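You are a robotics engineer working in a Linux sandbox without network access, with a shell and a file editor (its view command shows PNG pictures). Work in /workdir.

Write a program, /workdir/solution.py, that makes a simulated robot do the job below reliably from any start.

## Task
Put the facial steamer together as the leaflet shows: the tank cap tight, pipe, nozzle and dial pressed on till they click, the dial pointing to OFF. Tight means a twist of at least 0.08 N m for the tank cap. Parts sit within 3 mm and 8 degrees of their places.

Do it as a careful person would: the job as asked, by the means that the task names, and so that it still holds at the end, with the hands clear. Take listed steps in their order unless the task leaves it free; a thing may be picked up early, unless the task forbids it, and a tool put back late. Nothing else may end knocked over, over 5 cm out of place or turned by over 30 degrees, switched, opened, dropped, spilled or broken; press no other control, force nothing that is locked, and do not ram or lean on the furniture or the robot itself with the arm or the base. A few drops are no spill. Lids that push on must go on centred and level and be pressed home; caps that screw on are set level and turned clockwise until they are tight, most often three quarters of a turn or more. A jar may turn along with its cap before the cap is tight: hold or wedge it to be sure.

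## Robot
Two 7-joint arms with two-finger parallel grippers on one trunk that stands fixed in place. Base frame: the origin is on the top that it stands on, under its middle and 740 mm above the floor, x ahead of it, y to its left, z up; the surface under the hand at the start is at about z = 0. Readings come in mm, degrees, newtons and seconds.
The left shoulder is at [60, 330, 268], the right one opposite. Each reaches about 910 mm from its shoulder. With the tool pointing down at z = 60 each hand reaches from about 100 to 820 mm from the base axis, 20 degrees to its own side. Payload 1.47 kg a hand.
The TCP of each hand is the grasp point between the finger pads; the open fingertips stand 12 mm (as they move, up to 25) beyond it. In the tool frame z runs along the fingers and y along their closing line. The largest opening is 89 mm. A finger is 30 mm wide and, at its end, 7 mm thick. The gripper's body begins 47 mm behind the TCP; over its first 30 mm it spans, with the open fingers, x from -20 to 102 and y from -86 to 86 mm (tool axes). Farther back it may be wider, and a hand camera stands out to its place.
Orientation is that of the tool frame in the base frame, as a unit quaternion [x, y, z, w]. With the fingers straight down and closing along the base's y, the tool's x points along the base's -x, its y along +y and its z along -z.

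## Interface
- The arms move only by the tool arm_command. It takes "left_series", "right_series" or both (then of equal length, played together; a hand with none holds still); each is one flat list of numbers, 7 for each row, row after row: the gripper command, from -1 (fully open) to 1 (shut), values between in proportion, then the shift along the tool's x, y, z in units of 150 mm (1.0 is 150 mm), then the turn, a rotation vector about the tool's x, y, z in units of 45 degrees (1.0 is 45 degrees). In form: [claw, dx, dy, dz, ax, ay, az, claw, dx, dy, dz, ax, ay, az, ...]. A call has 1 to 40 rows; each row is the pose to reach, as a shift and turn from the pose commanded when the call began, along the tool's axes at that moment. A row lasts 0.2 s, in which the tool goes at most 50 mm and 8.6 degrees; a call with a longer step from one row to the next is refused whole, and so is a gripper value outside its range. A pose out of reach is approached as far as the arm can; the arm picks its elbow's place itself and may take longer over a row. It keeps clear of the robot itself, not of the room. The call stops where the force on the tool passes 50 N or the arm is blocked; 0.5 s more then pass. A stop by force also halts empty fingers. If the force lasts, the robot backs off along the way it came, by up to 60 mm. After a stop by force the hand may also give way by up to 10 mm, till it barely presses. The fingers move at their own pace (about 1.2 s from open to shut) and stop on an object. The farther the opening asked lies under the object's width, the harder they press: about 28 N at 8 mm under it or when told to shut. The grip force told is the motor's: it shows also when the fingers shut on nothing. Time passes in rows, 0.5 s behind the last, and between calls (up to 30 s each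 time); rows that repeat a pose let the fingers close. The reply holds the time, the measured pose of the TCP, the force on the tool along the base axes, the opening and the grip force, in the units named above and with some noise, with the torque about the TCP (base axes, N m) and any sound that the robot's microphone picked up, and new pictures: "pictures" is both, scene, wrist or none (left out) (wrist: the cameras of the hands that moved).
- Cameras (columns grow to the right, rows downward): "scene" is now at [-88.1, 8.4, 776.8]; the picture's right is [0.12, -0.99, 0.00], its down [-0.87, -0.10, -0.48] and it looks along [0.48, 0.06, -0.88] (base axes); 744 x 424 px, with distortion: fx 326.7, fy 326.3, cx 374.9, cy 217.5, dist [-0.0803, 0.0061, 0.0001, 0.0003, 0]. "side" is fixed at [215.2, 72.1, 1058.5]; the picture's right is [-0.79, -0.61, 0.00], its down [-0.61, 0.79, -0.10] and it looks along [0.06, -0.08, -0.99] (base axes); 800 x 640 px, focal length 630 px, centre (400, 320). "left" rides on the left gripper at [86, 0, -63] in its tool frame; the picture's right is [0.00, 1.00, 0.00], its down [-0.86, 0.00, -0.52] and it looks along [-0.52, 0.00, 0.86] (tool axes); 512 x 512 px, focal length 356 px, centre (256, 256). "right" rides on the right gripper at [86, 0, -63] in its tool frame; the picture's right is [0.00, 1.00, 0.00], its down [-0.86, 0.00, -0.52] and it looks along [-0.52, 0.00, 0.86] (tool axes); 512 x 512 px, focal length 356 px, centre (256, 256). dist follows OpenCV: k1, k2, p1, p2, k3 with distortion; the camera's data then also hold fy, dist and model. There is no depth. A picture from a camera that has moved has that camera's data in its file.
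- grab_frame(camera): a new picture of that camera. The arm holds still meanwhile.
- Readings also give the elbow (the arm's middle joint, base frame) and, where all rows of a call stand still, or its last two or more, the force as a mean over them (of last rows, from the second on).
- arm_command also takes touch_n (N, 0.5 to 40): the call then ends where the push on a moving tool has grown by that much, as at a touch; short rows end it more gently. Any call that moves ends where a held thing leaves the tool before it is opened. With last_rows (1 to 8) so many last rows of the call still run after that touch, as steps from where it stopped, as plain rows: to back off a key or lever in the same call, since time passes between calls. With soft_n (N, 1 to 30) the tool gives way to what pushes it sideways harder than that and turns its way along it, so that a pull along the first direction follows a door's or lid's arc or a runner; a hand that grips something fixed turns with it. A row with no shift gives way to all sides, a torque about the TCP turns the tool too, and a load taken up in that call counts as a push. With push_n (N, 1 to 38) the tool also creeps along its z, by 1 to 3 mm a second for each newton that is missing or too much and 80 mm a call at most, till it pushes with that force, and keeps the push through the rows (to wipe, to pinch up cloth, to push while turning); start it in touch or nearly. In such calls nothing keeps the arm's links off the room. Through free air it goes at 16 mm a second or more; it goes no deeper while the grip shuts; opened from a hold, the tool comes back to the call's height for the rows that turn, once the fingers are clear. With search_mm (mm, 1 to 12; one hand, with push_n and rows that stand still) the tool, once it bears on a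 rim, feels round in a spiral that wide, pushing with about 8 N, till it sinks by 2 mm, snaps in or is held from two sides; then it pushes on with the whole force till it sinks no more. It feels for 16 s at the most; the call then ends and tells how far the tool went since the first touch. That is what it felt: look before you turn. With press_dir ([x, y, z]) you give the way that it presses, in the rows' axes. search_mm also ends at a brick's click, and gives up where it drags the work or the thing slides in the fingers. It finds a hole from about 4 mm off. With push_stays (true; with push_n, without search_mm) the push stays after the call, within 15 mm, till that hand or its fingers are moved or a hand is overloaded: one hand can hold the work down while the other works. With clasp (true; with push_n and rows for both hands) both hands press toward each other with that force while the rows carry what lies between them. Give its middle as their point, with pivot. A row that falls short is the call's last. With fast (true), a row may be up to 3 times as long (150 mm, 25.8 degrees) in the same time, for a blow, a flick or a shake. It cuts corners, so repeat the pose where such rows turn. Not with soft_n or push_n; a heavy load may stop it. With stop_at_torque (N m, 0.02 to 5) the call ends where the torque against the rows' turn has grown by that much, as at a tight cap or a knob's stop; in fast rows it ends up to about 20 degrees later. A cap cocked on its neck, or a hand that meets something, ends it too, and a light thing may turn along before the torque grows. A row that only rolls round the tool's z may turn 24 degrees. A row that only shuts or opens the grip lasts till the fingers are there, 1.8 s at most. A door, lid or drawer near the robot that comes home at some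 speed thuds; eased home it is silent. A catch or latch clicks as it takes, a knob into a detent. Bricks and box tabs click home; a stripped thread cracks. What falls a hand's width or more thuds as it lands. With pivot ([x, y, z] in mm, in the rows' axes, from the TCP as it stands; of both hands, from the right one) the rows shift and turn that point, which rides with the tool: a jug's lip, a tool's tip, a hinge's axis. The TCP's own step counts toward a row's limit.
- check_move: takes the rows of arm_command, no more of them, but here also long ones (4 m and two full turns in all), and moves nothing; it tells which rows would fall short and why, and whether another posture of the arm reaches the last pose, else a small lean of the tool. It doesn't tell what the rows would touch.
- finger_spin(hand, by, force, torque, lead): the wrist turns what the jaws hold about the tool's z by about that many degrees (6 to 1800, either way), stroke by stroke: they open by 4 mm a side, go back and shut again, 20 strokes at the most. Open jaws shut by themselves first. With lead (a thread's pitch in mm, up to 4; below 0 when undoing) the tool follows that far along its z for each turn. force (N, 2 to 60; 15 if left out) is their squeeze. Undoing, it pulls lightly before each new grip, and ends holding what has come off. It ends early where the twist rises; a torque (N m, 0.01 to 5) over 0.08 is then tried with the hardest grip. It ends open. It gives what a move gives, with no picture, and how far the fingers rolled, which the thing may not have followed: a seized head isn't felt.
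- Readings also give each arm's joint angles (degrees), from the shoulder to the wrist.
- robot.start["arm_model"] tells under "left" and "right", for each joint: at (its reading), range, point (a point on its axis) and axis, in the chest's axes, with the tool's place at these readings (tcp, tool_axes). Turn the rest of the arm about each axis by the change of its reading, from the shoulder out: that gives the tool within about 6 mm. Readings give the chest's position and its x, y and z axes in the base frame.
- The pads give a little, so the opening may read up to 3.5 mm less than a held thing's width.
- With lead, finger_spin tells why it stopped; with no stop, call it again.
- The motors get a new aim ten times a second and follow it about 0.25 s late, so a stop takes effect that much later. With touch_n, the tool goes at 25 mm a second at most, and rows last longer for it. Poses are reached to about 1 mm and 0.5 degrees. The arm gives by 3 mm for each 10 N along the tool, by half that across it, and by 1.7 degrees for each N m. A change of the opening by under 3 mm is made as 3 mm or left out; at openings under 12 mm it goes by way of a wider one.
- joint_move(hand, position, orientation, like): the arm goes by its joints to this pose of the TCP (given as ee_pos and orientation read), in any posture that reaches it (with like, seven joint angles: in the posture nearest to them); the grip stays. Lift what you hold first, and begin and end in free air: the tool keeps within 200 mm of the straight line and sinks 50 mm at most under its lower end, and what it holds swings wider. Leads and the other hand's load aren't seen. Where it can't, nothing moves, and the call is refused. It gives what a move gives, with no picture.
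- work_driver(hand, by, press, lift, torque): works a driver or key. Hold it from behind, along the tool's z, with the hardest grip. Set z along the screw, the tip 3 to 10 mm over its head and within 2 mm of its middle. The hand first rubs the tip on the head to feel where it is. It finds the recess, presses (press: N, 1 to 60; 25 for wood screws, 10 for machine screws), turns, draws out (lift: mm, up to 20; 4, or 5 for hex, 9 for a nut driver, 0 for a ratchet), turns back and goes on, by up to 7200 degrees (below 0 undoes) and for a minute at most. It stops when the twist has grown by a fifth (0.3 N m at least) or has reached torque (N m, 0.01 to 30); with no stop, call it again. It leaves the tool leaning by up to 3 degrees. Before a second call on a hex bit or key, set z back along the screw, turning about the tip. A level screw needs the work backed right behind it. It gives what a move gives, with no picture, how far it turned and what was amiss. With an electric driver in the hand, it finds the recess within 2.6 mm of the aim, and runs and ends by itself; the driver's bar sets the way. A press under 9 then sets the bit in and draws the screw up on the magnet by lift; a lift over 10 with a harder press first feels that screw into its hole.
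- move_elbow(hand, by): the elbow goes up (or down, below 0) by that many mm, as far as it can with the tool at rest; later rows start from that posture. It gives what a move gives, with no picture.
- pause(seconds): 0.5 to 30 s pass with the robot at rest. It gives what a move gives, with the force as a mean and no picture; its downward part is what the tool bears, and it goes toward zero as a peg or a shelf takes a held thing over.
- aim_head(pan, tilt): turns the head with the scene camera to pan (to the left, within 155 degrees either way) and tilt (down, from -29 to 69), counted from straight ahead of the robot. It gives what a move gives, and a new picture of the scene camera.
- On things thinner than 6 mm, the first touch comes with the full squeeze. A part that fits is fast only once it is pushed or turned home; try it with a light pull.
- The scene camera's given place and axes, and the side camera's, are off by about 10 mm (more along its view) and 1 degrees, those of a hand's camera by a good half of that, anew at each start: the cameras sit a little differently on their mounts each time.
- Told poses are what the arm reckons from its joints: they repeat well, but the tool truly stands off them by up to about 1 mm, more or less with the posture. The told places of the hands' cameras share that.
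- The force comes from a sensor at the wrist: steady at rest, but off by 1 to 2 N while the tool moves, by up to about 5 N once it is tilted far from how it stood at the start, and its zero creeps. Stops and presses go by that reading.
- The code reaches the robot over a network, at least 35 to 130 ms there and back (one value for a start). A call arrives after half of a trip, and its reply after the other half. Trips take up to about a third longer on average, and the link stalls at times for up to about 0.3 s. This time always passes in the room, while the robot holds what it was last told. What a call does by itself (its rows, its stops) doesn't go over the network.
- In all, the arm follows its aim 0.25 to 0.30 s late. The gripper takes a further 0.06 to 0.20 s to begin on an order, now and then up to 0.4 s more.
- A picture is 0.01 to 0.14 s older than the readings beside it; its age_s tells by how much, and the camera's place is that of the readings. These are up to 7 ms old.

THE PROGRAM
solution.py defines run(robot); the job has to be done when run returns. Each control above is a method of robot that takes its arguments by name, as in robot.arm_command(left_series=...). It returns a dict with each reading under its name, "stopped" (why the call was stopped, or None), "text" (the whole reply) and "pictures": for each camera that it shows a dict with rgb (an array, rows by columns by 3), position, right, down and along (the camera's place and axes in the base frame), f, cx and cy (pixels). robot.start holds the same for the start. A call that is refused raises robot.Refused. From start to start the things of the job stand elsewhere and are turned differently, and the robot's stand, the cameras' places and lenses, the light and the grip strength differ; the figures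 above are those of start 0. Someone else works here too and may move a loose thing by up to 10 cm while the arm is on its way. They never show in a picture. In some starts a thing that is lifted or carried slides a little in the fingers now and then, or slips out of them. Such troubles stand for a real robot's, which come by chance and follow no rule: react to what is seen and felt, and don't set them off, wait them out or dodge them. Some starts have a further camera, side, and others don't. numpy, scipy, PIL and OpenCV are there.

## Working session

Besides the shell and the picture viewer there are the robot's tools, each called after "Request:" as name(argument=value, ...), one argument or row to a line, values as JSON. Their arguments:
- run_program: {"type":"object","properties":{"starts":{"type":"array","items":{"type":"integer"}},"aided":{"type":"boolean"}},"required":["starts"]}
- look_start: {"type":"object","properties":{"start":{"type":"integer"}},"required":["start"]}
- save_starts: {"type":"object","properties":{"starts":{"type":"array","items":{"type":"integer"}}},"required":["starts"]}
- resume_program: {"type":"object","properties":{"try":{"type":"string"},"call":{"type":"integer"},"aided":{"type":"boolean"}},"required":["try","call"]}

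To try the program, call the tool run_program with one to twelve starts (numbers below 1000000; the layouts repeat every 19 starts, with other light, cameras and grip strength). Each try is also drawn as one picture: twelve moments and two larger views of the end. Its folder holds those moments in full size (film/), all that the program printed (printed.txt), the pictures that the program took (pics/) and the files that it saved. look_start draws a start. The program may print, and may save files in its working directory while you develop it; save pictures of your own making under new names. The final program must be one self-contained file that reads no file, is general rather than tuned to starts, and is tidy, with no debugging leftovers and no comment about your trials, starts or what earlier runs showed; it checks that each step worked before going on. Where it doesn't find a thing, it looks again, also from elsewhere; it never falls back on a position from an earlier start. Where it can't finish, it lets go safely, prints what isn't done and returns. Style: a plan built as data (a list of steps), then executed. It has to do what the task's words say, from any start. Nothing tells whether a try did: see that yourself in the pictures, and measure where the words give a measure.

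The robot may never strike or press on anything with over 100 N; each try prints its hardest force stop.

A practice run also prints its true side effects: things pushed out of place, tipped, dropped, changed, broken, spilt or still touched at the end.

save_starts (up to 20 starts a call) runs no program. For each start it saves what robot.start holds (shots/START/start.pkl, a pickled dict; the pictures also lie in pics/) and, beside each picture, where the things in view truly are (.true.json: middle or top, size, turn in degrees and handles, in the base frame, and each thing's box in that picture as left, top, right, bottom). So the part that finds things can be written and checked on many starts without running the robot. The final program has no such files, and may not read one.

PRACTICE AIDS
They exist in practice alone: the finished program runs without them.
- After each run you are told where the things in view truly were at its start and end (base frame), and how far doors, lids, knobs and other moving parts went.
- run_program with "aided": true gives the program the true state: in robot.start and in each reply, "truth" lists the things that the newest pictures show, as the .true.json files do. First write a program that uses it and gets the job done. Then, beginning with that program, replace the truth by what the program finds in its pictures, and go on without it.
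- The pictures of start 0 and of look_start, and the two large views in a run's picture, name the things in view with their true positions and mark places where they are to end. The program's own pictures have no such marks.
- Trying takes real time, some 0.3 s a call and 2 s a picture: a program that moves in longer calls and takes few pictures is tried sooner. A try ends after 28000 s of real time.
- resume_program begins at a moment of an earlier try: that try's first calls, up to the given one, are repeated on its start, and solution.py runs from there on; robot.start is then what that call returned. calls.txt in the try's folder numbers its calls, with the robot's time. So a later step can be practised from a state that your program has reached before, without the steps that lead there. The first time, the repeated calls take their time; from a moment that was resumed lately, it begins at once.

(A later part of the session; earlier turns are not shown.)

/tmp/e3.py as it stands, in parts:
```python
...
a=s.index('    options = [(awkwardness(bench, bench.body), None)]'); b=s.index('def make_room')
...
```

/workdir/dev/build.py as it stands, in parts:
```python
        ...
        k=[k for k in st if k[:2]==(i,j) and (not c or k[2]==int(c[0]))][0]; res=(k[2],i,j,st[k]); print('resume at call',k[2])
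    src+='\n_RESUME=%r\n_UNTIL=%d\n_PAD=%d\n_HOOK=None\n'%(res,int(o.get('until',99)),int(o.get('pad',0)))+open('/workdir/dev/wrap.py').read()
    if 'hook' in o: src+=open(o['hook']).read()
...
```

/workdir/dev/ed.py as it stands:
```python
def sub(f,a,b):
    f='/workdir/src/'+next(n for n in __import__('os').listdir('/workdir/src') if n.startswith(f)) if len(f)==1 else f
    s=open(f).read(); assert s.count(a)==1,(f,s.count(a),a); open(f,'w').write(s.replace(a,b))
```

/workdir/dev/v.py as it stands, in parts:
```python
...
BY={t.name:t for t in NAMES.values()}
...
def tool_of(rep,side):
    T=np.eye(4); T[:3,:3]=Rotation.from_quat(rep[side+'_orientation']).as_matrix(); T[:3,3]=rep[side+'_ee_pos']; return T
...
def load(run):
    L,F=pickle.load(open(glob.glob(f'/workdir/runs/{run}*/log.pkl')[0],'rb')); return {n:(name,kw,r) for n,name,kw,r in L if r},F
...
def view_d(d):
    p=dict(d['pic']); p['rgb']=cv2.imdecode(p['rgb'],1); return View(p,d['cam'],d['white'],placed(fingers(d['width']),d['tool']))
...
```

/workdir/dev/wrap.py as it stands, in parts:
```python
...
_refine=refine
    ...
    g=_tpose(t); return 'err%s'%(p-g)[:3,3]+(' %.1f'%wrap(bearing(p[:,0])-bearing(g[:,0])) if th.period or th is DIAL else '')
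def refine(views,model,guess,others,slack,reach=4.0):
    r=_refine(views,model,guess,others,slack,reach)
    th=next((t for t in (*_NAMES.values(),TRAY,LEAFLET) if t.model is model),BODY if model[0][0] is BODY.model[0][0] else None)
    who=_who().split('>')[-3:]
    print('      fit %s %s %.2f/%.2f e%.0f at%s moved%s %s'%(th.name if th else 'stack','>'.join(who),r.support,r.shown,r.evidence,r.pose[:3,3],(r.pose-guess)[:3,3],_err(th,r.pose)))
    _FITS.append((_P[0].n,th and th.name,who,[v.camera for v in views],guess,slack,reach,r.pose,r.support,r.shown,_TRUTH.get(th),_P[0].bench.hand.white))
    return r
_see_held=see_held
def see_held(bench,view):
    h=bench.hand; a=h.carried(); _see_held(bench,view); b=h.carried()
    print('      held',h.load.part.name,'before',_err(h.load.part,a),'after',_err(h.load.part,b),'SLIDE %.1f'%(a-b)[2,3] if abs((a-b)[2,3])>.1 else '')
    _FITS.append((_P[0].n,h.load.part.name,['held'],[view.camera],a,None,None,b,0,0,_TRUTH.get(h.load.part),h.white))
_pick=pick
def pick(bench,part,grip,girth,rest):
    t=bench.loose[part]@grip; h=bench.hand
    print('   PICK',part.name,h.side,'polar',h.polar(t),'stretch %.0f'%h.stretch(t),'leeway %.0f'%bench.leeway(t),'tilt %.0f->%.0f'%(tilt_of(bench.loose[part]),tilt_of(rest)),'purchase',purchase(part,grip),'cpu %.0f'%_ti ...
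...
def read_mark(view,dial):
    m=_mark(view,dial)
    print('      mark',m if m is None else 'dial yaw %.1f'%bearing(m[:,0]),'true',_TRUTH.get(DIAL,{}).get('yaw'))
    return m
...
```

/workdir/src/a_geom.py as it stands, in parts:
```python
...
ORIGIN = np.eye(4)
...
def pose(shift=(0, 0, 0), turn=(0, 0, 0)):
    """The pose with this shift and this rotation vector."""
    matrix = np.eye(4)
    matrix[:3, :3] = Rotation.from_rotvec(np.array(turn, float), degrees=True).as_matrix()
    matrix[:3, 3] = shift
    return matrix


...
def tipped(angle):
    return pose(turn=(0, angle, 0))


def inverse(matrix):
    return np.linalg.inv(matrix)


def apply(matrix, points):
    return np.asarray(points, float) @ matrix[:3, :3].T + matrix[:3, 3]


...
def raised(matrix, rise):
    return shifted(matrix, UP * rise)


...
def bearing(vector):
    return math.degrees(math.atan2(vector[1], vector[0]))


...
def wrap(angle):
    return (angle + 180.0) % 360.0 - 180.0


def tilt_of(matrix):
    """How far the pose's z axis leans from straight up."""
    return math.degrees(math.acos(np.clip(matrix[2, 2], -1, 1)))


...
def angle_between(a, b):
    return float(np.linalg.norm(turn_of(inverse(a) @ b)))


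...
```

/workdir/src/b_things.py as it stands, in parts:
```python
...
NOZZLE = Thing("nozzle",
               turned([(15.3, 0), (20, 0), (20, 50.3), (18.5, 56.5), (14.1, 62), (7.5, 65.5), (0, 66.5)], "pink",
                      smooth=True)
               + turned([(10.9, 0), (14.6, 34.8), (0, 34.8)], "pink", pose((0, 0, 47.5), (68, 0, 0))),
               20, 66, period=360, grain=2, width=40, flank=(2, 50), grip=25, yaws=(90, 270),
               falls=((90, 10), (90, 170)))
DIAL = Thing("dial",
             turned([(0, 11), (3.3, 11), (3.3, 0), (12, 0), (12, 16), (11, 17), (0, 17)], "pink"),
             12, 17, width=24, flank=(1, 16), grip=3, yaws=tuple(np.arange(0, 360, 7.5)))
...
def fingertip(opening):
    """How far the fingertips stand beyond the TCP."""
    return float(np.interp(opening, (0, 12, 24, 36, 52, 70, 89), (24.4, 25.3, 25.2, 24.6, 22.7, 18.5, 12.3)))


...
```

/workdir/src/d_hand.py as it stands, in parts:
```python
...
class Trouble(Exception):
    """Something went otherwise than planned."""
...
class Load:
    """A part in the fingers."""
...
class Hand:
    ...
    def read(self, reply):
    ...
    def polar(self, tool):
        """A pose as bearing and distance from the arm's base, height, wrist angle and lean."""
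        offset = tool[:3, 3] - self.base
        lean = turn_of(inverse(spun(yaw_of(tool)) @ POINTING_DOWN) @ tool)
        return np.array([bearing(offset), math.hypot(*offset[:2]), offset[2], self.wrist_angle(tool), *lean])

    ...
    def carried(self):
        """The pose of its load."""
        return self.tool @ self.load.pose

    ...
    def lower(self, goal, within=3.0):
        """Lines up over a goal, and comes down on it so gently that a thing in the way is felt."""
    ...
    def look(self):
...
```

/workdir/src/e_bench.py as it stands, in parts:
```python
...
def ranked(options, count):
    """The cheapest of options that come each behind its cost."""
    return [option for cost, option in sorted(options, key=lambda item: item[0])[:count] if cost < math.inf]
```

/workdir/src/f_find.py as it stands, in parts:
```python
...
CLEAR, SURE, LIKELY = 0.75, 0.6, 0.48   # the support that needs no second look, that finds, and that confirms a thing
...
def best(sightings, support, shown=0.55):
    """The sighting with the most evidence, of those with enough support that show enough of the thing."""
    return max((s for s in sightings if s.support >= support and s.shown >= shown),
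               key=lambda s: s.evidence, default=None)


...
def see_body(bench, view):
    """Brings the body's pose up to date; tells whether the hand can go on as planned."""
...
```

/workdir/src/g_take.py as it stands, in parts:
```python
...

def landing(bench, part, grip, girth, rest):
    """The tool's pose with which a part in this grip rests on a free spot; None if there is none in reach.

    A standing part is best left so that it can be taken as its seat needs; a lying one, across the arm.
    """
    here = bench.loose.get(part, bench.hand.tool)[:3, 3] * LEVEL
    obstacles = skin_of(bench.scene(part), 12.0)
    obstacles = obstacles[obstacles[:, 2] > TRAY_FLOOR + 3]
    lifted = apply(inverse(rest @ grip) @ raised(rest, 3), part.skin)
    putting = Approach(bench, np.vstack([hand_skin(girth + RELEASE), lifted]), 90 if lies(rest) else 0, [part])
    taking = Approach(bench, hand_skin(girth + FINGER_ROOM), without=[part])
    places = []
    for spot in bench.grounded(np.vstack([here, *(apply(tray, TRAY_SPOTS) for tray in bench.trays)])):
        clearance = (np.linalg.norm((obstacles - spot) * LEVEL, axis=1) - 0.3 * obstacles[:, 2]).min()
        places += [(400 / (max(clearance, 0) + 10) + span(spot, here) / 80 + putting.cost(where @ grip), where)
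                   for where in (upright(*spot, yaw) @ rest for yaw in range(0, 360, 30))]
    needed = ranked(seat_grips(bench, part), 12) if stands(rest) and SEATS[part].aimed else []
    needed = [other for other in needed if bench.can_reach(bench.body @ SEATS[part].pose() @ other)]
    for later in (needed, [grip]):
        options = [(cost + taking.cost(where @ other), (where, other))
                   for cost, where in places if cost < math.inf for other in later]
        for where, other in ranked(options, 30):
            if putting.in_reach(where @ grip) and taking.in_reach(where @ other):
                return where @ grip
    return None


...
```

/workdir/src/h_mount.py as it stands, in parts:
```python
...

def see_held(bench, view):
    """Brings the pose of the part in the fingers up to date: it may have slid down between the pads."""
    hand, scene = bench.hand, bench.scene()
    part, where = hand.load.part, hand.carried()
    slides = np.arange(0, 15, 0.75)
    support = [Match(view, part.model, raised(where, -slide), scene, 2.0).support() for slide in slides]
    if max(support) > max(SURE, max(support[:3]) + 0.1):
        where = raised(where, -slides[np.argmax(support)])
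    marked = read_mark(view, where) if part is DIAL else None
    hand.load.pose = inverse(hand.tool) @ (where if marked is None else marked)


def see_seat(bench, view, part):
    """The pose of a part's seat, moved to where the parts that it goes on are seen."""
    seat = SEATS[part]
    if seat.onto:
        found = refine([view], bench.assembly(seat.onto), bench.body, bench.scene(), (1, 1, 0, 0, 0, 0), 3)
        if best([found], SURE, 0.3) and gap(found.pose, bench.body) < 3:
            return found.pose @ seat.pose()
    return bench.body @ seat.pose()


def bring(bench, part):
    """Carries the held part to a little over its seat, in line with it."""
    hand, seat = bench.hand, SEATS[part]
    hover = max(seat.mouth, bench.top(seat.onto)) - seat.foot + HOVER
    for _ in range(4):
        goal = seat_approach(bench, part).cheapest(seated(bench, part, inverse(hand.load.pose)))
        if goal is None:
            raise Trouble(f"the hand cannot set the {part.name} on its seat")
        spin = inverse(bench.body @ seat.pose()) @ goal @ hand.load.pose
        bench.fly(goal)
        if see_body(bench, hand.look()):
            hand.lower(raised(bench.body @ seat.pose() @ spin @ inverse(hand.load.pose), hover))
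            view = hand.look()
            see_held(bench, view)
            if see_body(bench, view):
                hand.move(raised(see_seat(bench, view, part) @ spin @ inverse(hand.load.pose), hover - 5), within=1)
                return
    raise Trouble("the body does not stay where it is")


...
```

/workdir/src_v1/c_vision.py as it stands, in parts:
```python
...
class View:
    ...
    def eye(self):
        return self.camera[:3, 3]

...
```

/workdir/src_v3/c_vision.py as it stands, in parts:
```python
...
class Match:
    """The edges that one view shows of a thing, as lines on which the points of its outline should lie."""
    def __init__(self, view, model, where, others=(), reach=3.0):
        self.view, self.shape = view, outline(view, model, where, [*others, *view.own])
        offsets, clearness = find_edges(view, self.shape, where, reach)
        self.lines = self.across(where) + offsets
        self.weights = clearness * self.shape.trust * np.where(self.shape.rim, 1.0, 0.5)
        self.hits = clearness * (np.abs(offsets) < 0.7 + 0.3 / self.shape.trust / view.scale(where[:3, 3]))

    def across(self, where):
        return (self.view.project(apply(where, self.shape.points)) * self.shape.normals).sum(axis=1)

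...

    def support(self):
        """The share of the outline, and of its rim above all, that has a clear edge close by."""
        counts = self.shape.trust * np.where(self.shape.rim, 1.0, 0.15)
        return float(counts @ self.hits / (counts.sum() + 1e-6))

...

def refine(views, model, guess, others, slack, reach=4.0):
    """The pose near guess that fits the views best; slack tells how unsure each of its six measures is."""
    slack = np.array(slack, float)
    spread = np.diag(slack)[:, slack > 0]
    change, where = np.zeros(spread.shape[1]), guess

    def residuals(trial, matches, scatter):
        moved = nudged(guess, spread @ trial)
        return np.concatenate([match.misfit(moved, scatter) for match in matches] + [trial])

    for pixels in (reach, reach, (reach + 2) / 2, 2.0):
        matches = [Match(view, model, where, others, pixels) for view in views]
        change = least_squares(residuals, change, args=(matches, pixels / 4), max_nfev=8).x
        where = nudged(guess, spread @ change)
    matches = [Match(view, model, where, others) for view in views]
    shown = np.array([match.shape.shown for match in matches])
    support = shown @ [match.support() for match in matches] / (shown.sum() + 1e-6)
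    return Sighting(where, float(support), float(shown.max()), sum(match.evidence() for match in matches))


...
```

```bash
cd /workdir; cat > /tmp/e4.py <<'E'
exec(open('dev/ed.py').read())
sub('c','''def refine(views, model, guess, others, slack, reach=4.0):
    """The pose near guess that fits the views best; slack tells how unsure each of its six measures is."""
    slack = np.array(slack, float)
    spread = np.diag(slack)[:, slack > 0]
''','''def refine(views, model, guess, others, slack, reach=4.0, axes=ORIGIN):
    """The pose near guess that fits the views best; slack tells how unsure it is along and about each of the axes."""
    slack = np.array(slack, float)
    spread = (np.kron(np.eye(2), axes[:3, :3]) * slack)[:, slack > 0]
''')
sub('/workdir/dev/wrap.py','''def refine(views,model,guess,others,slack,reach=4.0):
    r=_refine(views,model,guess,others,slack,reach)''','''def refine(views,model,guess,others,slack,reach=4.0,axes=ORIGIN):
    r=_refine(views,model,guess,others,slack,reach,axes)''')
E
python /tmp/e4.py; cat > dev/t18.py <<'E'
exec(open('/workdir/dev/v.py').read())
from multiprocessing import Pool
D=pickle.load(open('/workdir/dev/held.pkl','rb'))
def held_pose(view,part,where,tool):
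    def fit(guess): return refine([view], part.model, guess, [], (2,0.5,2,0,4,0), 5, tool)
    stay=fit(where)
    pads = tool @ pose((0, 0, fingertip(part.width) - 6))
    guesses=[pads @ tipped(swing) @ inverse(pads) @ raised(where, -slide) for slide in np.arange(0, part.height-part.grip, 2.0) for swing in range(-40,41,10)]
    top=ranked([(-Match(view, part.model, g, reach=6).coarse(), g) for g in guesses],4)
    return stay,[fit(g) for g in top]
def coarse(m):
    off=m.lines-m.across(m.where)
    return 0
_i=Match.__init__
def _init(self, view, model, where, others=(), reach=3.0):
    _i(self,view,model,where,others,reach); self.where=where
Match.__init__=_init
Match.coarse=lambda m: m.weights.sum()/((m.shape.trust*np.where(m.shape.rim,1,.5)).sum()+1e-6)
def one(a):
    k,s,th=a; d=D[k]; v=view_d(d); p=BY[d['part']]; T=d['tool']; w=T@d['held']; t=d['truth']
    pads = T @ pose((0, 0, fingertip(p.width) - 6))
    w0=raised(pads@tipped(-th)@inverse(pads)@w,s)
    t0=time.time(); stay,alts=held_pose(v,p,w0,T)
    f=lambda g:(g.support,g.evidence,np.linalg.norm(apply(g.pose,p.middle)-apply(w,p.middle)),angle_between(g.pose,w),np.linalg.norm(apply(g.pose,p.middle)-t['centre']),tilt_of(g.pose),g.shown)
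    return d['run'],d['n'],p.name,s,th,f(stay),[f(g) for g in alts],time.time()-t0
if __name__=='__main__':
    rng=np.random.default_rng(0)
    slid=[k for k,d in enumerate(D) if (d['run'],d['n']) in {('031_start12',91),('031_start12',93),('031_start12',258),('031_start12',261),('034_start12',373),('034_start12',415),('034_start12',457),('034_start12',500),('034_start12',541),('034_start17',106),('034_start17',109)}]
    with Pool(2) as P:
        for r in P.map(one,[(k,0,0) for k in slid]):
            print(r[:3],'stay %.2f e%.0f'%r[5][:2],' | '.join('%.2f e%.0f d%.1f tilt%.0f'%(a[0],a[1],a[4],a[5]) for a in r[6]),'%.1fs'%r[7])
        rest=[k for k in range(len(D)) if k not in slid][::3]
        R=P.map(one,[(k,0,0) for k in rest])
        R2=P.map(one,[(k,rng.uniform(3,BY[D[k]['part']].height-BY[D[k]['part']].grip),rng.choice([0,0,rng.uniform(-30,30)])) for k in rest])
    pickle.dump((R,R2),open('/tmp/held_r.pkl','wb'))
E
time python dev/t18.py
```

```text
('031_start12', 91, 'tank') stay 0.30 e-33 0.50 e14 d1.5 tilt0 | 0.51 e14 d1.4 tilt1 | 0.54 e20 d3.6 tilt9 | 0.54 e21 d3.6 tilt9 1.4s
('031_start12', 93, 'tank') stay 0.31 e-26 0.50 e15 d1.8 tilt0 | 0.50 e12 d1.7 tilt0 | 0.51 e15 d1.9 tilt0 | 0.48 e6 d4.2 tilt10 1.4s
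('031_start12', 258, 'basket') stay 0.83 e58 0.85 e60 d0.6 tilt0 | 0.61 e17 d3.7 tilt14 | 0.50 e7 d8.1 tilt39 | 0.83 e58 d0.6 tilt0 0.4s
('031_start12', 261, 'basket') stay 0.87 e63 0.87 e62 d0.8 tilt0 | 0.67 e19 d4.4 tilt14 | 0.48 e3 d7.5 tilt40 | 0.87 e63 d0.9 tilt0 0.4s
('034_start12', 373, 'nozzle') stay 0.24 e-27 0.73 e54 d10.2 tilt23 | 0.80 e64 d10.2 tilt25 | 0.80 e64 d10.2 tilt25 | 0.35 e-7 d12.4 tilt11 1.1s
('034_start12', 415, 'nozzle') stay 0.23 e-30 0.86 e75 d9.8 tilt25 | 0.85 e72 d9.8 tilt25 | 0.86 e73 d9.8 tilt25 | 0.86 e74 d9.8 tilt25 1.2s
('034_start12', 457, 'nozzle') stay 0.23 e-30 0.32 e-12 d12.3 tilt10 | 0.66 e40 d9.7 tilt25 | 0.66 e40 d9.6 tilt25 | 0.38 e-3 d11.0 tilt16 1.2s
('034_start12', 500, 'nozzle') stay 0.20 e-31 0.69 e44 d9.5 tilt27 | 0.69 e44 d9.4 tilt27 | 0.36 e-6 d11.6 tilt13 | 0.63 e36 d9.8 tilt24 1.1s
('034_start12', 541, 'nozzle') stay 0.26 e-21 0.63 e36 d10.1 tilt18 | 0.63 e36 d10.1 tilt18 | 0.62 e34 d10.1 tilt19 | 0.62 e34 d10.1 tilt19 1.2s
('034_start17', 106, 'tank') stay 0.46 e-0 0.65 e72 d1.2 tilt0 | 0.69 e40 d0.4 tilt1 | 0.53 e14 d2.0 tilt0 | 0.41 e-13 d3.3 tilt9 1.4s
('034_start17', 109, 'tank') stay 0.46 e-3 0.63 e64 d0.8 tilt0 | 0.62 e27 d0.3 tilt1 | 0.52 e17 d2.2 tilt0 | 0.39 e-18 d2.7 tilt7 1.3s
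real	1m38.250s
user	3m6.579s
sys	0m1.156s
```

```bash
cd /workdir; cat > dev/t19.py <<'E'
import pickle,numpy as np
R,R2=pickle.load(open('/tmp/held_r.pkl','rb'))
print('unslid: stay support',{p:np.percentile([r[5][0] for r in R if r[2]==p],[0,10,50]).round(2).tolist() for p in {r[2] for r in R}})
print('stay drift',{p:np.percentile([r[5][2] for r in R if r[2]==p],[50,100]).round(1).tolist()+np.percentile([r[5][3] for r in R if r[2]==p],[50,100]).round(1).tolist() for p in {r[2] for r in R}})
for r in R:
    a=[a for a in r[6] if a[2]>3 or a[3]>6]
    if a:
        b=max(a,key=lambda a:a[0])
        if b[0]>r[5][0]-0.02: print('FP',r[:3],'stay %.2f e%.0f'%r[5][:2],'alt %.2f e%.0f d%.1f a%.0f shown %.2f'%(*b[:4],b[6]))
ok=bad=miss=0
for r in R2:
    b=max(r[6],key=lambda a:a[0]-0.004*a[3]*0)
    good=b[2]<2.5 and b[3]<6
    if r[5][2]<2.5 and r[5][3]<6: ok+=1; continue
    if b[0]>r[5][0]+0.12 and good: ok+=1
    else: print('S',r[:3],'s%.0f th%.0f'%r[3:5],'stay %.2f e%.0f'%r[5][:2],'alt %.2f e%.0f d%.1f a%.0f'%b[:4])
print(ok,len(R2))
E
python dev/t19.py
```

```text
unslid: stay support {'basket': [0.77, 0.81, 0.88], 'dial': [0.62, 0.67, 0.74], 'cap': [0.81, 0.84, 0.89], 'tank': [0.59, 0.65, 0.71], 'filter': [0.7, 0.8, 0.89], 'pipe': [0.63, 0.78, 0.82], 'nozzle': [0.56, 0.59, 0.65], 'wick': [0.77, 0.8, 0.89]}
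stay drift {'basket': [0.5, 2.0, 0.1, 0.6], 'dial': [1.3, 2.3, 0.4, 3.1], 'cap': [0.5, 1.2, 0.2, 0.6], 'tank': [0.8, 1.4, 0.4, 0.6], 'filter': [3.6, 5.4, 0.7, 3.2], 'pipe': [0.9, 1.8, 0.2, 0.5], 'nozzle': [0.7, 1.1, 0.7, 2.6], 'wick': [1.1, 3.0, 0.4, 2.0]}
FP ('025_start0', 73, 'filter') stay 0.89 e32 alt 0.89 e33 d3.3 a1 shown 0.93
FP ('025_start14', 73, 'filter') stay 0.96 e42 alt 0.96 e42 d4.6 a2 shown 1.00
FP ('025_start14', 419, 'dial') stay 0.80 e38 alt 0.82 e40 d3.1 a1 shown 0.98
FP ('025_start2', 359, 'wick') stay 0.94 e41 alt 0.94 e41 d3.0 a2 shown 1.00
FP ('030_start0', 75, 'filter') stay 0.70 e19 alt 0.71 e18 d1.4 a11 shown 0.90
FP ('030_start1', 68, 'filter') stay 0.89 e37 alt 0.89 e37 d4.0 a2 shown 1.00
FP ('030_start11', 300, 'nozzle') stay 0.64 e40 alt 0.63 e39 d3.3 a4 shown 0.87
FP ('031_start12', 61, 'filter') stay 0.96 e38 alt 0.96 e38 d4.2 a0 shown 0.95
FP ('031_start13', 61, 'filter') stay 0.93 e37 alt 0.93 e37 d4.1 a0 shown 0.90
FP ('031_start16', 76, 'filter') stay 0.85 e29 alt 0.86 e32 d3.5 a0 shown 0.92
FP ('031_start17', 90, 'filter') stay 0.95 e35 alt 0.95 e36 d4.3 a1 shown 0.94
FP ('031_start17', 383, 'dial') stay 0.80 e31 alt 0.84 e46 d1.2 a7 shown 1.00
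FP ('031_start3', 762, 'wick') stay 0.88 e37 alt 0.91 e28 d7.9 a14 shown 0.98
FP ('031_start6', 298, 'wick') stay 0.80 e27 alt 0.81 e26 d8.2 a13 shown 1.00
FP ('031_start7', 76, 'filter') stay 0.84 e33 alt 0.84 e33 d4.8 a3 shown 0.99
FP ('031_start8', 74, 'filter') stay 0.93 e39 alt 0.93 e40 d5.4 a3 shown 1.00
FP ('034_start1', 108, 'filter') stay 0.96 e44 alt 0.96 e44 d3.6 a1 shown 0.99
FP ('034_start11', 499, 'wick') stay 0.77 e35 alt 0.76 e32 d4.6 a3 shown 0.92
FP ('034_start17', 77, 'filter') stay 0.80 e27 alt 0.81 e31 d4.8 a1 shown 0.92
FP ('034_start4', 74, 'filter') stay 0.92 e37 alt 0.92 e37 d3.6 a2 shown 0.93
S ('025_start0', 73, 'filter') s8 th0 stay 0.38 e-2 alt 0.89 e33 d3.4 a0
S ('025_start0', 115, 'tank') s4 th0 stay 0.55 e20 alt 0.60 e62 d0.8 a0
S ('025_start14', 73, 'filter') s6 th30 stay 0.42 e-1 alt 0.96 e42 d4.7 a2
S ('025_start14', 419, 'dial') s13 th-9 stay 0.47 e10 alt 0.76 e32 d7.2 a22
S ('025_start2', 359, 'wick') s4 th0 stay 0.95 e39 alt 0.94 e39 d3.2 a2
S ('030_start0', 75, 'filter') s3 th-10 stay 0.67 e12 alt 0.70 e19 d2.7 a0
S ('030_start1', 68, 'filter') s8 th-18 stay 0.49 e10 alt 0.89 e37 d4.3 a3
S ('031_start12', 61, 'filter') s7 th0 stay 0.46 e3 alt 0.96 e39 d4.1 a0
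S ('031_start13', 61, 'filter') s7 th0 stay 0.34 e-4 alt 0.93 e37 d4.0 a0
S ('031_start16', 76, 'filter') s4 th-6 stay 0.45 e-1 alt 0.86 e30 d2.9 a0
S ('031_start17', 90, 'filter') s8 th27 stay 0.45 e-3 alt 0.95 e37 d4.0 a1
S ('031_start7', 76, 'filter') s4 th0 stay 0.84 e33 alt 0.84 e33 d4.9 a3
S ('031_start8', 74, 'filter') s7 th-18 stay 0.57 e12 alt 0.93 e40 d5.2 a3
S ('034_start1', 108, 'filter') s5 th-8 stay 0.71 e22 alt 0.96 e44 d3.9 a1
S ('034_start12', 124, 'filter') s6 th0 stay 0.53 e8 alt 0.87 e31 d2.8 a0
S ('034_start17', 77, 'filter') s10 th0 stay 0.43 e-2 alt 0.80 e27 d4.3 a1
S ('034_start3', 122, 'filter') s5 th-19 stay 0.46 e6 alt 0.81 e24 d4.1 a6
S ('034_start4', 74, 'filter') s5 th0 stay 0.67 e13 alt 0.93 e38 d2.9 a1
S ('034_start4', 107, 'tank') s4 th0 stay 0.64 e40 alt 0.75 e90 d0.8 a1
122 141
```

```bash
cd /workdir; cat > /tmp/e5.py <<'E'
exec(open('dev/ed.py').read())
s=open('src/h_mount.py').read()
a=s.index('def see_held('); b=s.index('def see_seat(')
s=s[:a]+s[b:]
s=s.replace('''        if see_body(bench, hand.look()):
            hand.lower(raised(bench.body @ seat.pose() @ spin @ inverse(hand.load.pose), hover))
            view = hand.look()
            see_held(bench, view)
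            if see_body(bench, view):
''','''        view = hand.look()
        if see_held(hand, view) and see_body(bench, view):
            hand.lower(raised(bench.body @ seat.pose() @ spin @ inverse(hand.load.pose), hover))
            view = hand.look()
            if see_held(hand, view) and see_body(bench, view):
''').replace('raise Trouble("the body does not stay where it is")','raise Trouble(f"the body or the {part.name} does not stay where it is")')
open('src/h_mount.py','w').write(s)
sub('g','''def landing(bench''','''def see_held(hand, view):
    """Looks whether the load has slid down or swung round between the pads; tells whether it has kept its bearing."""
    part, where = hand.load.part, hand.carried()
    slid = [raised(where, -slide) for slide in np.arange(0, part.height - part.grip, 0.75)]
    support = [Match(view, part.model, guess, reach=2.0).support() for guess in slid]
    if max(support) > max(0.4, max(support[:3]) + 0.12):
        where = slid[np.argmax(support)]

    def fit(guess):
        return refine([view], part.model, guess, [], (2, 0.5, 2, 0, 4, 0), 5, hand.tool)

    straight, swung = fit(where), None
    if straight.support < SURE:
        pads = hand.tool @ pose((0, 0, fingertip(hand.width) - 6))
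        guesses = [pads @ tipped(swing) @ inverse(pads) @ guess for guess in slid[::3] for swing in range(-60, 61, 10)]
        guesses = ranked([(-Match(view, part.model, guess, reach=6).clearness(), guess) for guess in guesses], 5)
        swung = best(map(fit, guesses), max(straight.support + 0.15, SURE), 0)
    marked = read_mark(view, where) if part is DIAL else None
    hand.load.pose = inverse(hand.tool) @ (swung.pose if swung else where if marked is None else marked)
    return swung is None


def landing(bench''')
sub('c','''        self.weights = clearness * self.shape.trust * np.where(self.shape.rim, 1.0, 0.5)
''','''        self.counts = self.shape.trust * np.where(self.shape.rim, 1.0, 0.5)
        self.weights = clearness * self.counts
''')
sub('c','''    def support(self):''','''    def clearness(self):
        """The share of the outline that has a clear edge anywhere within reach."""
        return float(self.weights.sum() / (self.counts.sum() + 1e-6))

    def support(self):''')
sub('/workdir/dev/wrap.py','''def see_held(bench,view):
    h=bench.hand; a=h.carried(); _see_held(bench,view); b=h.carried()''','''def see_held(h,view):
    a=h.carried(); ok=_see_held(h,view); b=h.carried()''')
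sub('/workdir/dev/wrap.py','''_TRUTH.get(h.load.part),h.white))
_pick''','''_TRUTH.get(h.load.part),h.white))
    if not ok: print('   SWUNG %.0f'%angle_between(a,b))
    return ok
_pick''')
E
python /tmp/e5.py; cat > dev/t20.py <<'E'
exec(open('/workdir/dev/v.py').read())
from multiprocessing import Pool
D=pickle.load(open('/workdir/dev/held.pkl','rb'))
def one(a):
    k,s,th=a; d=D[k]; v=view_d(d); p=BY[d['part']]; T=d['tool']; w=T@d['held']; t=d['truth']
    pads = T @ pose((0, 0, fingertip(p.width) - 6))
    w0=raised(pads@tipped(-th)@inverse(pads)@w,s)
    h=Hand.__new__(Hand); h.tool=T; h.width=d['width']; h.load=Load(p,inverse(T)@w0,d['width'],ORIGIN)
    ok=see_held(h,v); g=h.carried()
    return d['run'],d['n'],p.name,s,th,ok,apply(g,p.middle)-apply(w,p.middle),abs(tilt_of(g)-tilt_of(w)),t['centre'][2]-apply(w,p.middle)[2]-4*(p is NOZZLE),t['tilt']
if __name__=='__main__':
    rng=np.random.default_rng(0)
    with Pool(2) as P:
        R=P.map(one,[(k,0,0) for k in range(len(D))])
        for r in R:
            if np.linalg.norm(r[6])>0.5 or r[7]>1 or abs(r[8])>2.5: print(r[:3],r[5],r[6],'tilt %.0f'%r[7],'true dz %.1f tilt %d'%r[8:])
        good=[k for k,r in enumerate(R) if abs(r[8])<2.5][::2]
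        R2=P.map(one,[(k,rng.uniform(3,BY[D[k]['part']].height-BY[D[k]['part']].grip-2),rng.choice([0,0,rng.uniform(-30,30)])) for k in good])
        bad=[r for r in R2 if np.linalg.norm(r[6])>2.5 or r[7]>6]
        for r in bad: print('S',r[:3],'s%.0f th%.0f'%r[3:5],r[5],r[6],'%.0f'%r[7])
        print(len(bad),len(R2))
E
time python dev/t20.py
```

```text
('031_start12', 91, 'tank') True [ 0. -0. -0.] tilt 0 true dz -12.5 tilt 1
('031_start12', 93, 'tank') True [0. 0. 0.] tilt 0 true dz -12.2 tilt 1
('031_start12', 258, 'basket') True [-0. -0. -0.] tilt 0 true dz 3.9 tilt 0
('031_start12', 261, 'basket') True [-0. -0.  0.] tilt 0 true dz 3.2 tilt 0
('034_start12', 373, 'nozzle') False [ -3.4   0.8 -18.6] tilt 25 true dz -21.4 tilt 28
('034_start12', 415, 'nozzle') False [ -3.4   0.7 -18.8] tilt 24 true dz -22.2 tilt 28
('034_start12', 457, 'nozzle') False [ -3.9   0.8 -18.5] tilt 25 true dz -21.2 tilt 27
('034_start12', 500, 'nozzle') False [ -4.5   0.7 -26. ] tilt 27 true dz -29.0 tilt 28
('034_start12', 541, 'nozzle') False [ -7.5   1.  -26.5] tilt 19 true dz -28.5 tilt 19
('034_start17', 106, 'tank') True [-0.   0.  -6.8] tilt 0 true dz -6.2 tilt 0
('034_start17', 109, 'tank') True [-0.   0.  -6.8] tilt 0 true dz -6.7 tilt 0
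S ('025_start0', 112, 'tank') s4 th0 True [ 0.  -0.   3.7] 0
S ('025_start0', 142, 'cap') s9 th6 True [-0.1 -0.3 -0.8] 6
S ('025_start0', 327, 'wick') s3 th14 True [-2.4 -2.2  3.3] 13
S ('025_start11', 82, 'tank') s31 th7 True [-0.7 -0.6 30.8] 7
S ('025_start11', 113, 'cap') s5 th30 True [ 1.3 -0.4 -3.8] 29
S ('025_start11', 255, 'basket') s5 th-7 True [1.5 0.3 2.5] 7
S ('025_start11', 318, 'nozzle') s14 th-1 True [-0.  -0.   2.9] 1
S ('025_start14', 73, 'filter') s8 th-9 True [ 1.  -1.1  0.1] 8
S ('025_start14', 331, 'wick') s7 th-16 True [2.9 2.5 1.3] 15
S ('025_start14', 363, 'nozzle') s5 th-10 True [-0.4 -0.1  5.1] 9
S ('025_start2', 73, 'filter') s4 th-27 False [-1.6  1.8 -3. ] 3
S ('025_start2', 434, 'dial') s7 th0 True [-0.  -0.   6.8] 0
S ('030_start0', 337, 'basket') s3 th14 True [-2.3 -2.  -1.6] 13
S ('030_start1', 68, 'filter') s8 th19 True [-2.7 -2.1 -0.4] 19
S ('030_start1', 132, 'cap') s9 th-14 True [-0.7  0.1 -1.3] 14
S ('030_start1', 380, 'nozzle') s4 th15 True [ 0.5 -0.2  3.3] 15
S ('030_start10', 121, 'cap') s7 th-14 True [-0.6  0.2 -0.1] 14
S ('030_start11', 93, 'tank') s27 th0 True [ 0.  -0.   4.3] 0
S ('031_start13', 126, 'cap') s9 th15 True [ 0.7 -0.3 -1.5] 15
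S ('031_start13', 279, 'wick') s4 th-6 True [1.4 0.6 4. ] 6
S ('031_start13', 311, 'nozzle') s23 th5 True [ 0.1 -0.1 -3. ] 5
S ('031_start15', 103, 'tank') s28 th0 True [-0.   0.   2.8] 0
S ('031_start15', 446, 'dial') s5 th-7 True [-0.7  0.2  0.8] 7
S ('031_start17', 155, 'cap') s6 th29 True [-0.3 -1.3 -4.2] 29
S ('031_start17', 381, 'dial') s6 th-10 True [ 1.6 -0.6  6.1] 10
S ('031_start3', 727, 'basket') s4 th-8 True [0.9 1.5 4. ] 8
S ('031_start4', 223, 'pipe') s7 th22 False [-0.9 -2.1 -1.3] 3
S ('031_start5', 137, 'cap') s7 th19 True [-0.2 -1.  -2.7] 19
S ('031_start5', 367, 'dial') s5 th-6 True [-0.6  0.2  0.6] 6
S ('031_start6', 73, 'filter') s5 th5 True [-0.7  0.7 -2.8] 5
S ('031_start6', 326, 'nozzle') s16 th-10 True [-0.3  0.1 16. ] 10
S ('031_start7', 123, 'tank') s41 th0 True [ 0.  -0.   3.5] 0
S ('031_start7', 279, 'basket') s5 th7 True [-0.8 -1.1 -0.8] 7
S ('031_start8', 224, 'pipe') s10 th5 True [-1.6 -3.4  1.4] 5
S ('031_start8', 292, 'wick') s3 th0 True [ 0.  -0.   3.1] 0
S ('031_start9', 409, 'dial') s11 th15 True [ 1.6 -0.9 -1.6] 15
S ('034_start1', 105, 'filter') s8 th19 True [-2.7 -2.1 -0.5] 19
S ('034_start1', 110, 'filter') s4 th15 True [-1.9 -1.8 -0.3] 14
S ('034_start1', 448, 'wick') s4 th5 True [-1.4 -0.4 -2.7] 5
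S ('034_start11', 499, 'wick') s4 th7 True [-1.7 -0.7  0.6] 7
S ('034_start11', 530, 'nozzle') s18 th7 True [ 0.1 -0.  -4. ] 7
S ('034_start11', 571, 'dial') s8 th14 True [ 1.4 -0.8 -0.3] 14
S ('034_start18', 167, 'tank') s12 th0 True [ 0.  -0.   3.3] 0
S ('034_start4', 323, 'nozzle') s3 th0 True [-0.  -0.  -2.5] 0
44 211
real	1m29.152s
user	2m47.280s
sys	0m2.069s
```

```bash
cd /workdir; cat > /tmp/e6.py <<'E'
exec(open('dev/ed.py').read())
s=open('src/g_take.py').read()
a=s.index('    straight, swung = fit(where), None'); b=s.index('def landing(')
s=s[:a]+'''    found = fit(where)
    if found.support < SURE:
        pads = hand.tool @ pose((0, 0, fingertip(hand.width) - 6))
        guesses = [pads @ tipped(swing) @ inverse(pads) @ guess for guess in slid[::3] for swing in range(-60, 61, 10)]
        guesses = ranked([(-Match(view, part.model, guess, reach=6).clearness(), guess) for guess in guesses], 5)
        found = best(map(fit, guesses), found.support + 0.15, 0) or found
    swung = found.support > SURE and angle_between(found.pose, where) > 7
    if swung:
        where = found.pose
    elif found.pose[2, 3] < where[2, 3] - 5:
        where = raised(where, found.pose[2, 3] - where[2, 3])
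    marked = read_mark(view, where) if part is DIAL else None
    hand.load.pose = inverse(hand.tool) @ (where if marked is None else marked)
    return not swung


'''+s[b:]
open('src/g_take.py','w').write(s)
E
python /tmp/e6.py; time python dev/t20.py | awk '/^S /{c++; if(c%2) next} {print}'
```

```text
('031_start12', 91, 'tank') True [  0.   -0.  -10.9] tilt 0 true dz -12.5 tilt 1
('031_start12', 93, 'tank') True [  0.    0.  -13.2] tilt 0 true dz -12.2 tilt 1
('031_start12', 258, 'basket') True [-0. -0. -0.] tilt 0 true dz 3.9 tilt 0
('031_start12', 261, 'basket') True [-0. -0.  0.] tilt 0 true dz 3.2 tilt 0
('034_start12', 373, 'nozzle') False [ -3.4   0.8 -18.6] tilt 25 true dz -21.4 tilt 28
('034_start12', 415, 'nozzle') False [ -3.4   0.7 -18.8] tilt 24 true dz -22.2 tilt 28
('034_start12', 457, 'nozzle') False [ -3.9   0.8 -18.5] tilt 25 true dz -21.2 tilt 27
('034_start12', 500, 'nozzle') False [ -4.5   0.7 -26. ] tilt 27 true dz -29.0 tilt 28
('034_start12', 541, 'nozzle') False [ -7.5   1.  -26.5] tilt 19 true dz -28.5 tilt 19
('034_start17', 106, 'tank') True [-0.   0.  -6.8] tilt 0 true dz -6.2 tilt 0
('034_start17', 109, 'tank') True [-0.   0.  -6.8] tilt 0 true dz -6.7 tilt 0
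S ('025_start0', 142, 'cap') s9 th6 True [-0.1 -0.3 -0.8] 6
S ('025_start11', 82, 'tank') s31 th7 True [-0.7 -0.6  2.9] 7
S ('025_start11', 255, 'basket') s5 th-7 True [1.5 0.3 2.5] 7
S ('025_start14', 73, 'filter') s8 th-9 True [ 1.  -1.1  0.1] 8
S ('025_start2', 73, 'filter') s4 th-27 False [-1.6  1.8 -3. ] 3
S ('030_start11', 93, 'tank') s27 th0 True [ 0.  -0.   4.3] 0
S ('031_start13', 311, 'nozzle') s23 th5 True [ 0.1 -0.1 -3. ] 5
S ('031_start15', 446, 'dial') s5 th-7 True [-0.7  0.2  0.8] 7
S ('031_start4', 223, 'pipe') s7 th22 True [ -8.8 -13.3  -4.5] 22
S ('031_start5', 367, 'dial') s5 th-6 True [-0.6  0.2  0.6] 6
S ('031_start6', 326, 'nozzle') s16 th-10 True [-0.3  0.1 -1.1] 10
S ('031_start7', 279, 'basket') s5 th7 True [-0.8 -1.1 -0.8] 7
S ('031_start8', 292, 'wick') s3 th0 True [ 0.  -0.   3.1] 0
S ('034_start1', 105, 'filter') s8 th19 False [-2.2 -1.8 -1.6] 7
S ('034_start1', 448, 'wick') s4 th5 True [-1.4 -0.4 -2.7] 5
S ('034_start11', 530, 'nozzle') s18 th7 True [ 0.1 -0.  -4. ] 7
S ('034_start4', 323, 'nozzle') s3 th0 True [-0.  -0.  -2.5] 0
34 211
real	1m30.155s
user	2m48.359s
sys	0m1.993s
```

```bash
cd /workdir; cat dev/elb.py | head -20; cat > dev/t21.py <<'E'
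exec(open('/workdir/dev/v.py').read())
L,F=load(sys.argv[1]); side=sys.argv[2]; last=None
h=Hand.__new__(Hand); h.outward=1 if side=='left' else -1; h.base=np.array([60,330*h.outward,0.])
for n in sorted(L):
    a,kw,r=L[n]
    if a!='arm_command' or side+'_series' not in kw: continue
    T=tool_of(r,side); j=np.array(r[side+'_joint angles'])
    if last is None or np.abs(j-last)[[0,2]].max()>int(sys.argv[3]):
        print(n,h.polar(T).round(0),'j',j.round(0),'elbow',np.array(r[side+'_elbow']).round(0)); last=j
E
python dev/t21.py 034_start1 right 30 2>&1 | head -70
```

```text
import sys
UPTO='f'
exec(open('/workdir/dev/v.py').read())
L,F=load(sys.argv[1]); side=sys.argv[2]; a,b,st=map(int,sys.argv[3:6])
last=-99
for n,(name,kw,r) in L.items():
    if a<=n<=b and n-last>=st and side+'_series' in kw and name=='arm_command':
        last=n; print(n,np.array(r[side+'_ee_pos']),'elbow',np.array(r[side+'_elbow']),'j',np.array(r[side+'_joint angles']).round(0))
5 [-89. 400. 295. -91.  -0.   0.  -0.] j [-88. -15.  -0. 122.  -0.  74.  91.] elbow [  59. -304.  565.]
6 [-58. 320. 295.   0.  -0.   0.  -0.] j [-58. -31.  -0. 135.  -0.  77.   0.] elbow [   3. -239.  546.]
10 [ 30. 247. 296.  -0.  -0.   0.  -0.] j [-10. -54.  26. 143.  20.  88. -25.] elbow [-143. -271.  478.]
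16 [ 42. 144. 176.  70.  -0.   0.  -0.] j [ 38. -80.   2. 174.   3.  86. -73.] elbow [-161. -502.  369.]
20 [ 15. 165. 130.  16.   0.   0.   0.] j [  7. -72.  11. 180.  11.  72. -25.] elbow [-202. -351.  408.]
27 [-55. 361. 295.   0.   0.  -0.  -0.] j [-41. -24. -12. 128.  -4.  75.   4.] elbow [   0. -292.  557.]
33 [  54.  360.  296. -104.    0.    0.    0.] j [ -8. -38.  47. 127.  27.  82.  79.] elbow [ -85. -271.  521.]
80 [ 40. 205.  70.  18.   0.   0.   0.] j [ 23. -44.  27. 180.  27.  45. -35.] elbow [-107. -374.  510.]
340 [ 43. 237. 206. 128.   0.  -0.  -0.] j [  50.  -49.   -5.  159.   -4.   70. -123.] elbow [ -58. -475.  500.]
350 [  43.  239.  164. -125.   -0.    0.   -0.] j [ -4. -61.  43. 162.  38.  75.  91.] elbow [-175. -278.  443.]
355 [ 43. 238. 193.  33.   0.  -0.  -0.] j [ 34. -48.   8. 161.   7.  67. -40.] elbow [ -97. -427.  501.]
361 [  43.  239.  162. -125.   -0.    0.   -0.] j [  2. -57.  39. 163.  34.  71.  95.] elbow [-163. -305.  463.]
366 [ 43. 238. 191.  34.  -0.  -0.   0.] j [ 40. -48.   3. 161.   2.  67. -36.] elbow [ -82. -445.  503.]
372 [  43.  239.  160. -125.   -0.    0.   -0.] j [  6. -54.  36. 164.  31.  68.  98.] elbow [-155. -322.  473.]
377 [ 43. 239. 190.  34.   0.  -0.  -0.] j [ 43. -48.  -0. 162.  -0.  66. -34.] elbow [ -72. -454.  504.]
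383 [  43.  239.  160. -125.    0.    0.    0.] j [  9. -53.  33. 164.  28.  67. 100.] elbow [-150. -335.  479.]
388 [ 43. 238. 190.  29.   0.  -0.  -0.] j [ 45. -48.  -2. 162.  -1.  66. -28.] elbow [ -68. -458.  504.]
420 [-48. 309. 210.   4.   0.  -0.  -0.] j [-15. -36. -30. 148. -18.  66.  13.] elbow [ -76. -321.  533.]
431 [ 26. 179. 288.  -4.   0.  -0.  -0.] j [ 20. -63.   3. 151.   3.  92.  -0.] elbow [-163. -409.  449.]
453 [-46. 150. 212.   1.  -0.  -8.   0.] j [-23. -68. -17. 163. -13.  92.  17.] elbow [-178. -247.  426.]
459 [-47. 151.  50.   2.  -0.  -8.   0.] j [-13. -59. -55. 181. -50.  66.  31.] elbow [-180. -320.  444.]
464 [ 26. 183. 223.  -4.  -0.  -8.   0.] j [ 40. -56. -11. 158.  -8.  86.  13.] elbow [ -97. -474.  476.]
485 [-33. 205. 218. -27.  -0.  -0.   0.] j [ -6. -62. -21. 160. -19.  81.  47.] elbow [-178. -326.  447.]
495 [ 25. 178. 235.  -4.   0.  -0.  -0.] j [ 37. -66.  -8. 161.  -7.  85.  13.] elbow [-133. -485.  433.]
517 [-47. 247. 230.  68.   0.  -0.  -0.] j [ 14. -69. -42. 151. -39.  92. -26.] elbow [-183. -429.  408.]
521 [-47. 247.  54.  68.   0.  -0.  -0.] j [ 14. -60. -76. 167. -69.  64. -20.] elbow [-168. -440.  425.]
525 [-47. 247. 249.  68.   0.  -0.  -0.] j [ 15. -68. -40. 148. -37.  94. -25.] elbow [-179. -430.  414.]
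526 [ 26. 179. 248. -34.  -0.  -0.   0.] j [ 25. -65.   0. 158.   0.  86.  33.] elbow [-160. -432.  441.]
557 [ 57. 334. 259.  41.   0. -22.  -0.] j [ 58. -12.   6. 123. -11.  88. -31.] elbow [  50. -335.  565.]
573 [ 50. 170.  79.  99.   0. -22.  -0.] j [ 98. -56. -30. 181. -48.  71. -42.] elbow [ 118. -543.  468.]
602 [-30. 280. 294.  25.   0.   0.   0.] j [ 42. -64. -42. 137. -38.  98.  18.] elbow [-102. -520.  429.]
```

```bash
cd /workdir; cat > dev/t22.py <<'E'
exec(open('/workdir/dev/v.py').read())
LOG,F=pickle.load(open(glob.glob(f'/workdir/runs/{sys.argv[1]}/log.pkl')[0],'rb')); side=sys.argv[2]
h=Hand.__new__(Hand); h.outward=1 if side=='left' else -1; h.base=np.array([60,330*h.outward,0.])
c=0
for n,a,kw,r in LOG:
    if not r or not int(sys.argv[3])<=n<=int(sys.argv[4]): continue
    if a=='check_move':
        c+=1
        if 'short' in r['text'] and c%6==1: print(n,'   ',r['text'][:330])
        continue
    if side+'_ee_pos' not in r or kw.get('pictures'): continue
    T=tool_of(r,side); j=np.array(r[side+'_joint angles'])
    print(n,h.polar(T).round(0),'j',j.round(0),'elbow',np.array(r[side+'_elbow']).round(0))
E
python dev/t22.py 034_start1 right 276 363
```

```text
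276 [ 21. 227. 172.  -7.   0.   0.   0.] j [-114.   65.  139.  163.  -37.   78.   42.] elbow [  -8. -571.  429.]
277 [ 21. 226. 172.  -8.   0.   0.   0.] j [-114.   66.  140.  164.  -37.   78.   42.] elbow [ -10. -572.  426.]
278 [ 21. 226. 172.  -8.   0.   1.   0.] j [-114.   66.  140.  164.  -37.   78.   42.] elbow [ -11. -573.  425.]
279 [ 21. 225. 171.  -8.   0.   1.   0.] j [-114.   66.  140.  164.  -37.   78.   42.] elbow [ -13. -574.  423.]
280 [ 21. 226. 170.  -8.   0.   1.   0.] j [-114.   66.  140.  164.  -37.   78.   42.] elbow [ -12. -573.  423.]
281 [ 21. 225. 189.  -8.  -0.   0.  -0.] j [-112.   66.  142.  161.  -35.   81.   42.] elbow [  -5. -574.  426.]
288     right hand would fall short: row 4 (row 4: the arm would meet the robot's body; short by 158.0 mm and 0.0 degrees; another posture of the arm reaches the last pose)
294     right hand would fall short: row 6 (row 6: the arm would meet the robot's body; short by 60.0 mm and 0.0 degrees; another posture of the arm reaches the last pose)
300     right hand would fall short: row 4 (row 4: the arm would meet the robot's body; short by 60.0 mm and 0.0 degrees; another posture of the arm reaches the last pose)
306     right hand would fall short: row 8, 9 (row 8: the arm would meet the robot's body; short by 4.0 mm and 3.0 degrees; another posture of the arm reaches the last pose)
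313 [ 21. 225. 209.  -8.  -0.   0.  -0.] j [-112.   66.  144.  158.  -33.   84.   42.] elbow [  -3. -575.  425.]
314 [-46. 160. 209. -44.   0. -22.  -0.] j [-175.   80.  132.  156.  -26.  100.   80.] elbow [-218. -392.  356.]
316 [-46. 161. 209. -44.   0. -22.  -0.] j [-175.   79.  132.  156.  -26.  100.   80.] elbow [-217. -392.  356.]
317 [-46. 161.  79. -44.   0. -22.  -0.] j [-175.   94.  101.  167.  -58.   99.   84.] elbow [-228. -405.  256.]
319 [-46. 161.  79. -44.   0. -22.  -0.] j [-175.   94.  101.  167.  -58.   99.   84.] elbow [-228. -405.  256.]
320 [-46. 161.  52. -44.   0. -22.  -0.] j [-176.  106.   92.  167.  -68.  108.   87.] elbow [-218. -404.  191.]
321 [-46. 162.  53. -44.   0. -22.  -0.] j [-176.  106.   92.  167.  -68.  108.   87.] elbow [-218. -404.  192.]
322 [-46. 161.  67. -44.   0. -22.  -0.] j [-175.  102.   97.  166.  -64.  105.   87.] elbow [-222. -408.  213.]
328     right hand would fall short: row 1 (row 1: the arm would meet the robot's body; short by 23.0 mm and 0.0 degrees; another posture of the arm reaches the last pose)
334     right hand would fall short: row 1 (row 1: the arm would meet the robot's body; short by 23.0 mm and 0.0 degrees; another posture of the arm reaches the last pose)
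340     right hand would fall short: row 1 (row 1: the arm would meet the robot's body; short by 23.0 mm and 0.0 degrees; another posture of the arm reaches the last pose)
345 [-46. 160. 202. -44.   0. -22.  -0.] j [-161.   97.  127.  155.  -35.  110.   96.] elbow [-206. -464.  265.]
346 [-46. 160. 225. -44.   0. -22.  -0.] j [-174.   78.  134.  154.  -23.  101.   80.] elbow [-215. -394.  362.]
347 [-46. 160. 225. -44.   0. -22.  -0.] j [-174.   79.  134.  154.  -23.  101.   80.] elbow [-215. -394.  362.]
350 [-57. 191. 225.  -3.   0. -22.  -0.] j [-155.   82.  127.  144.  -35.  116.   63.] elbow [-181. -491.  338.]
351 [-57. 191. 225.  -3.   0. -22.  -0.] j [-155.   82.  127.  144.  -35.  116.   63.] elbow [-181. -490.  338.]
352 [-57. 191.  72.  -2.   0. -22.  -0.] j [-161.   89.  101.  157.  -61.  105.   59.] elbow [-201. -472.  281.]
353 [-57. 191.  52.  -2.   0. -22.  -0.] j [-162.   89.   96.  158.  -65.  103.   58.] elbow [-202. -471.  279.]
354 [-57. 191.  52.  -2.   0. -22.  -0.] j [-162.   89.   96.  158.  -65.  103.   58.] elbow [-202. -471.  279.]
355 [-57. 198.  72.  -2.   0. -22.  -0.] j [-160.   88.  100.  156.  -61.  104.   59.] elbow [-198. -478.  286.]
359 [-57. 198. 210.  -2.   0. -22.  -0.] j [-155.   82.  124.  144.  -37.  114.   62.] elbow [-181. -491.  336.]
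360 [-62. 198. 209. -52.  -0.  -1.   0.] j [-170.   92.  138.  158.  -44.  108.  108.] elbow [-224. -415.  294.]
361 [-62. 199. 210. -52.   0.  -1.  -0.] j [-170.   93.  138.  158.  -44.  108.  108.] elbow [-224. -415.  293.]
362 [-62. 199. 210. -52.   0.  -1.  -0.] j [-170.   93.  138.  158.  -44.  108.  108.] elbow [-224. -415.  293.]
363 [-62. 199. 210. -52.   0.  -1.  -0.] j [-170.   93.  138.  158.  -44.  108.  108.] elbow [-224. -415.  293.]
```

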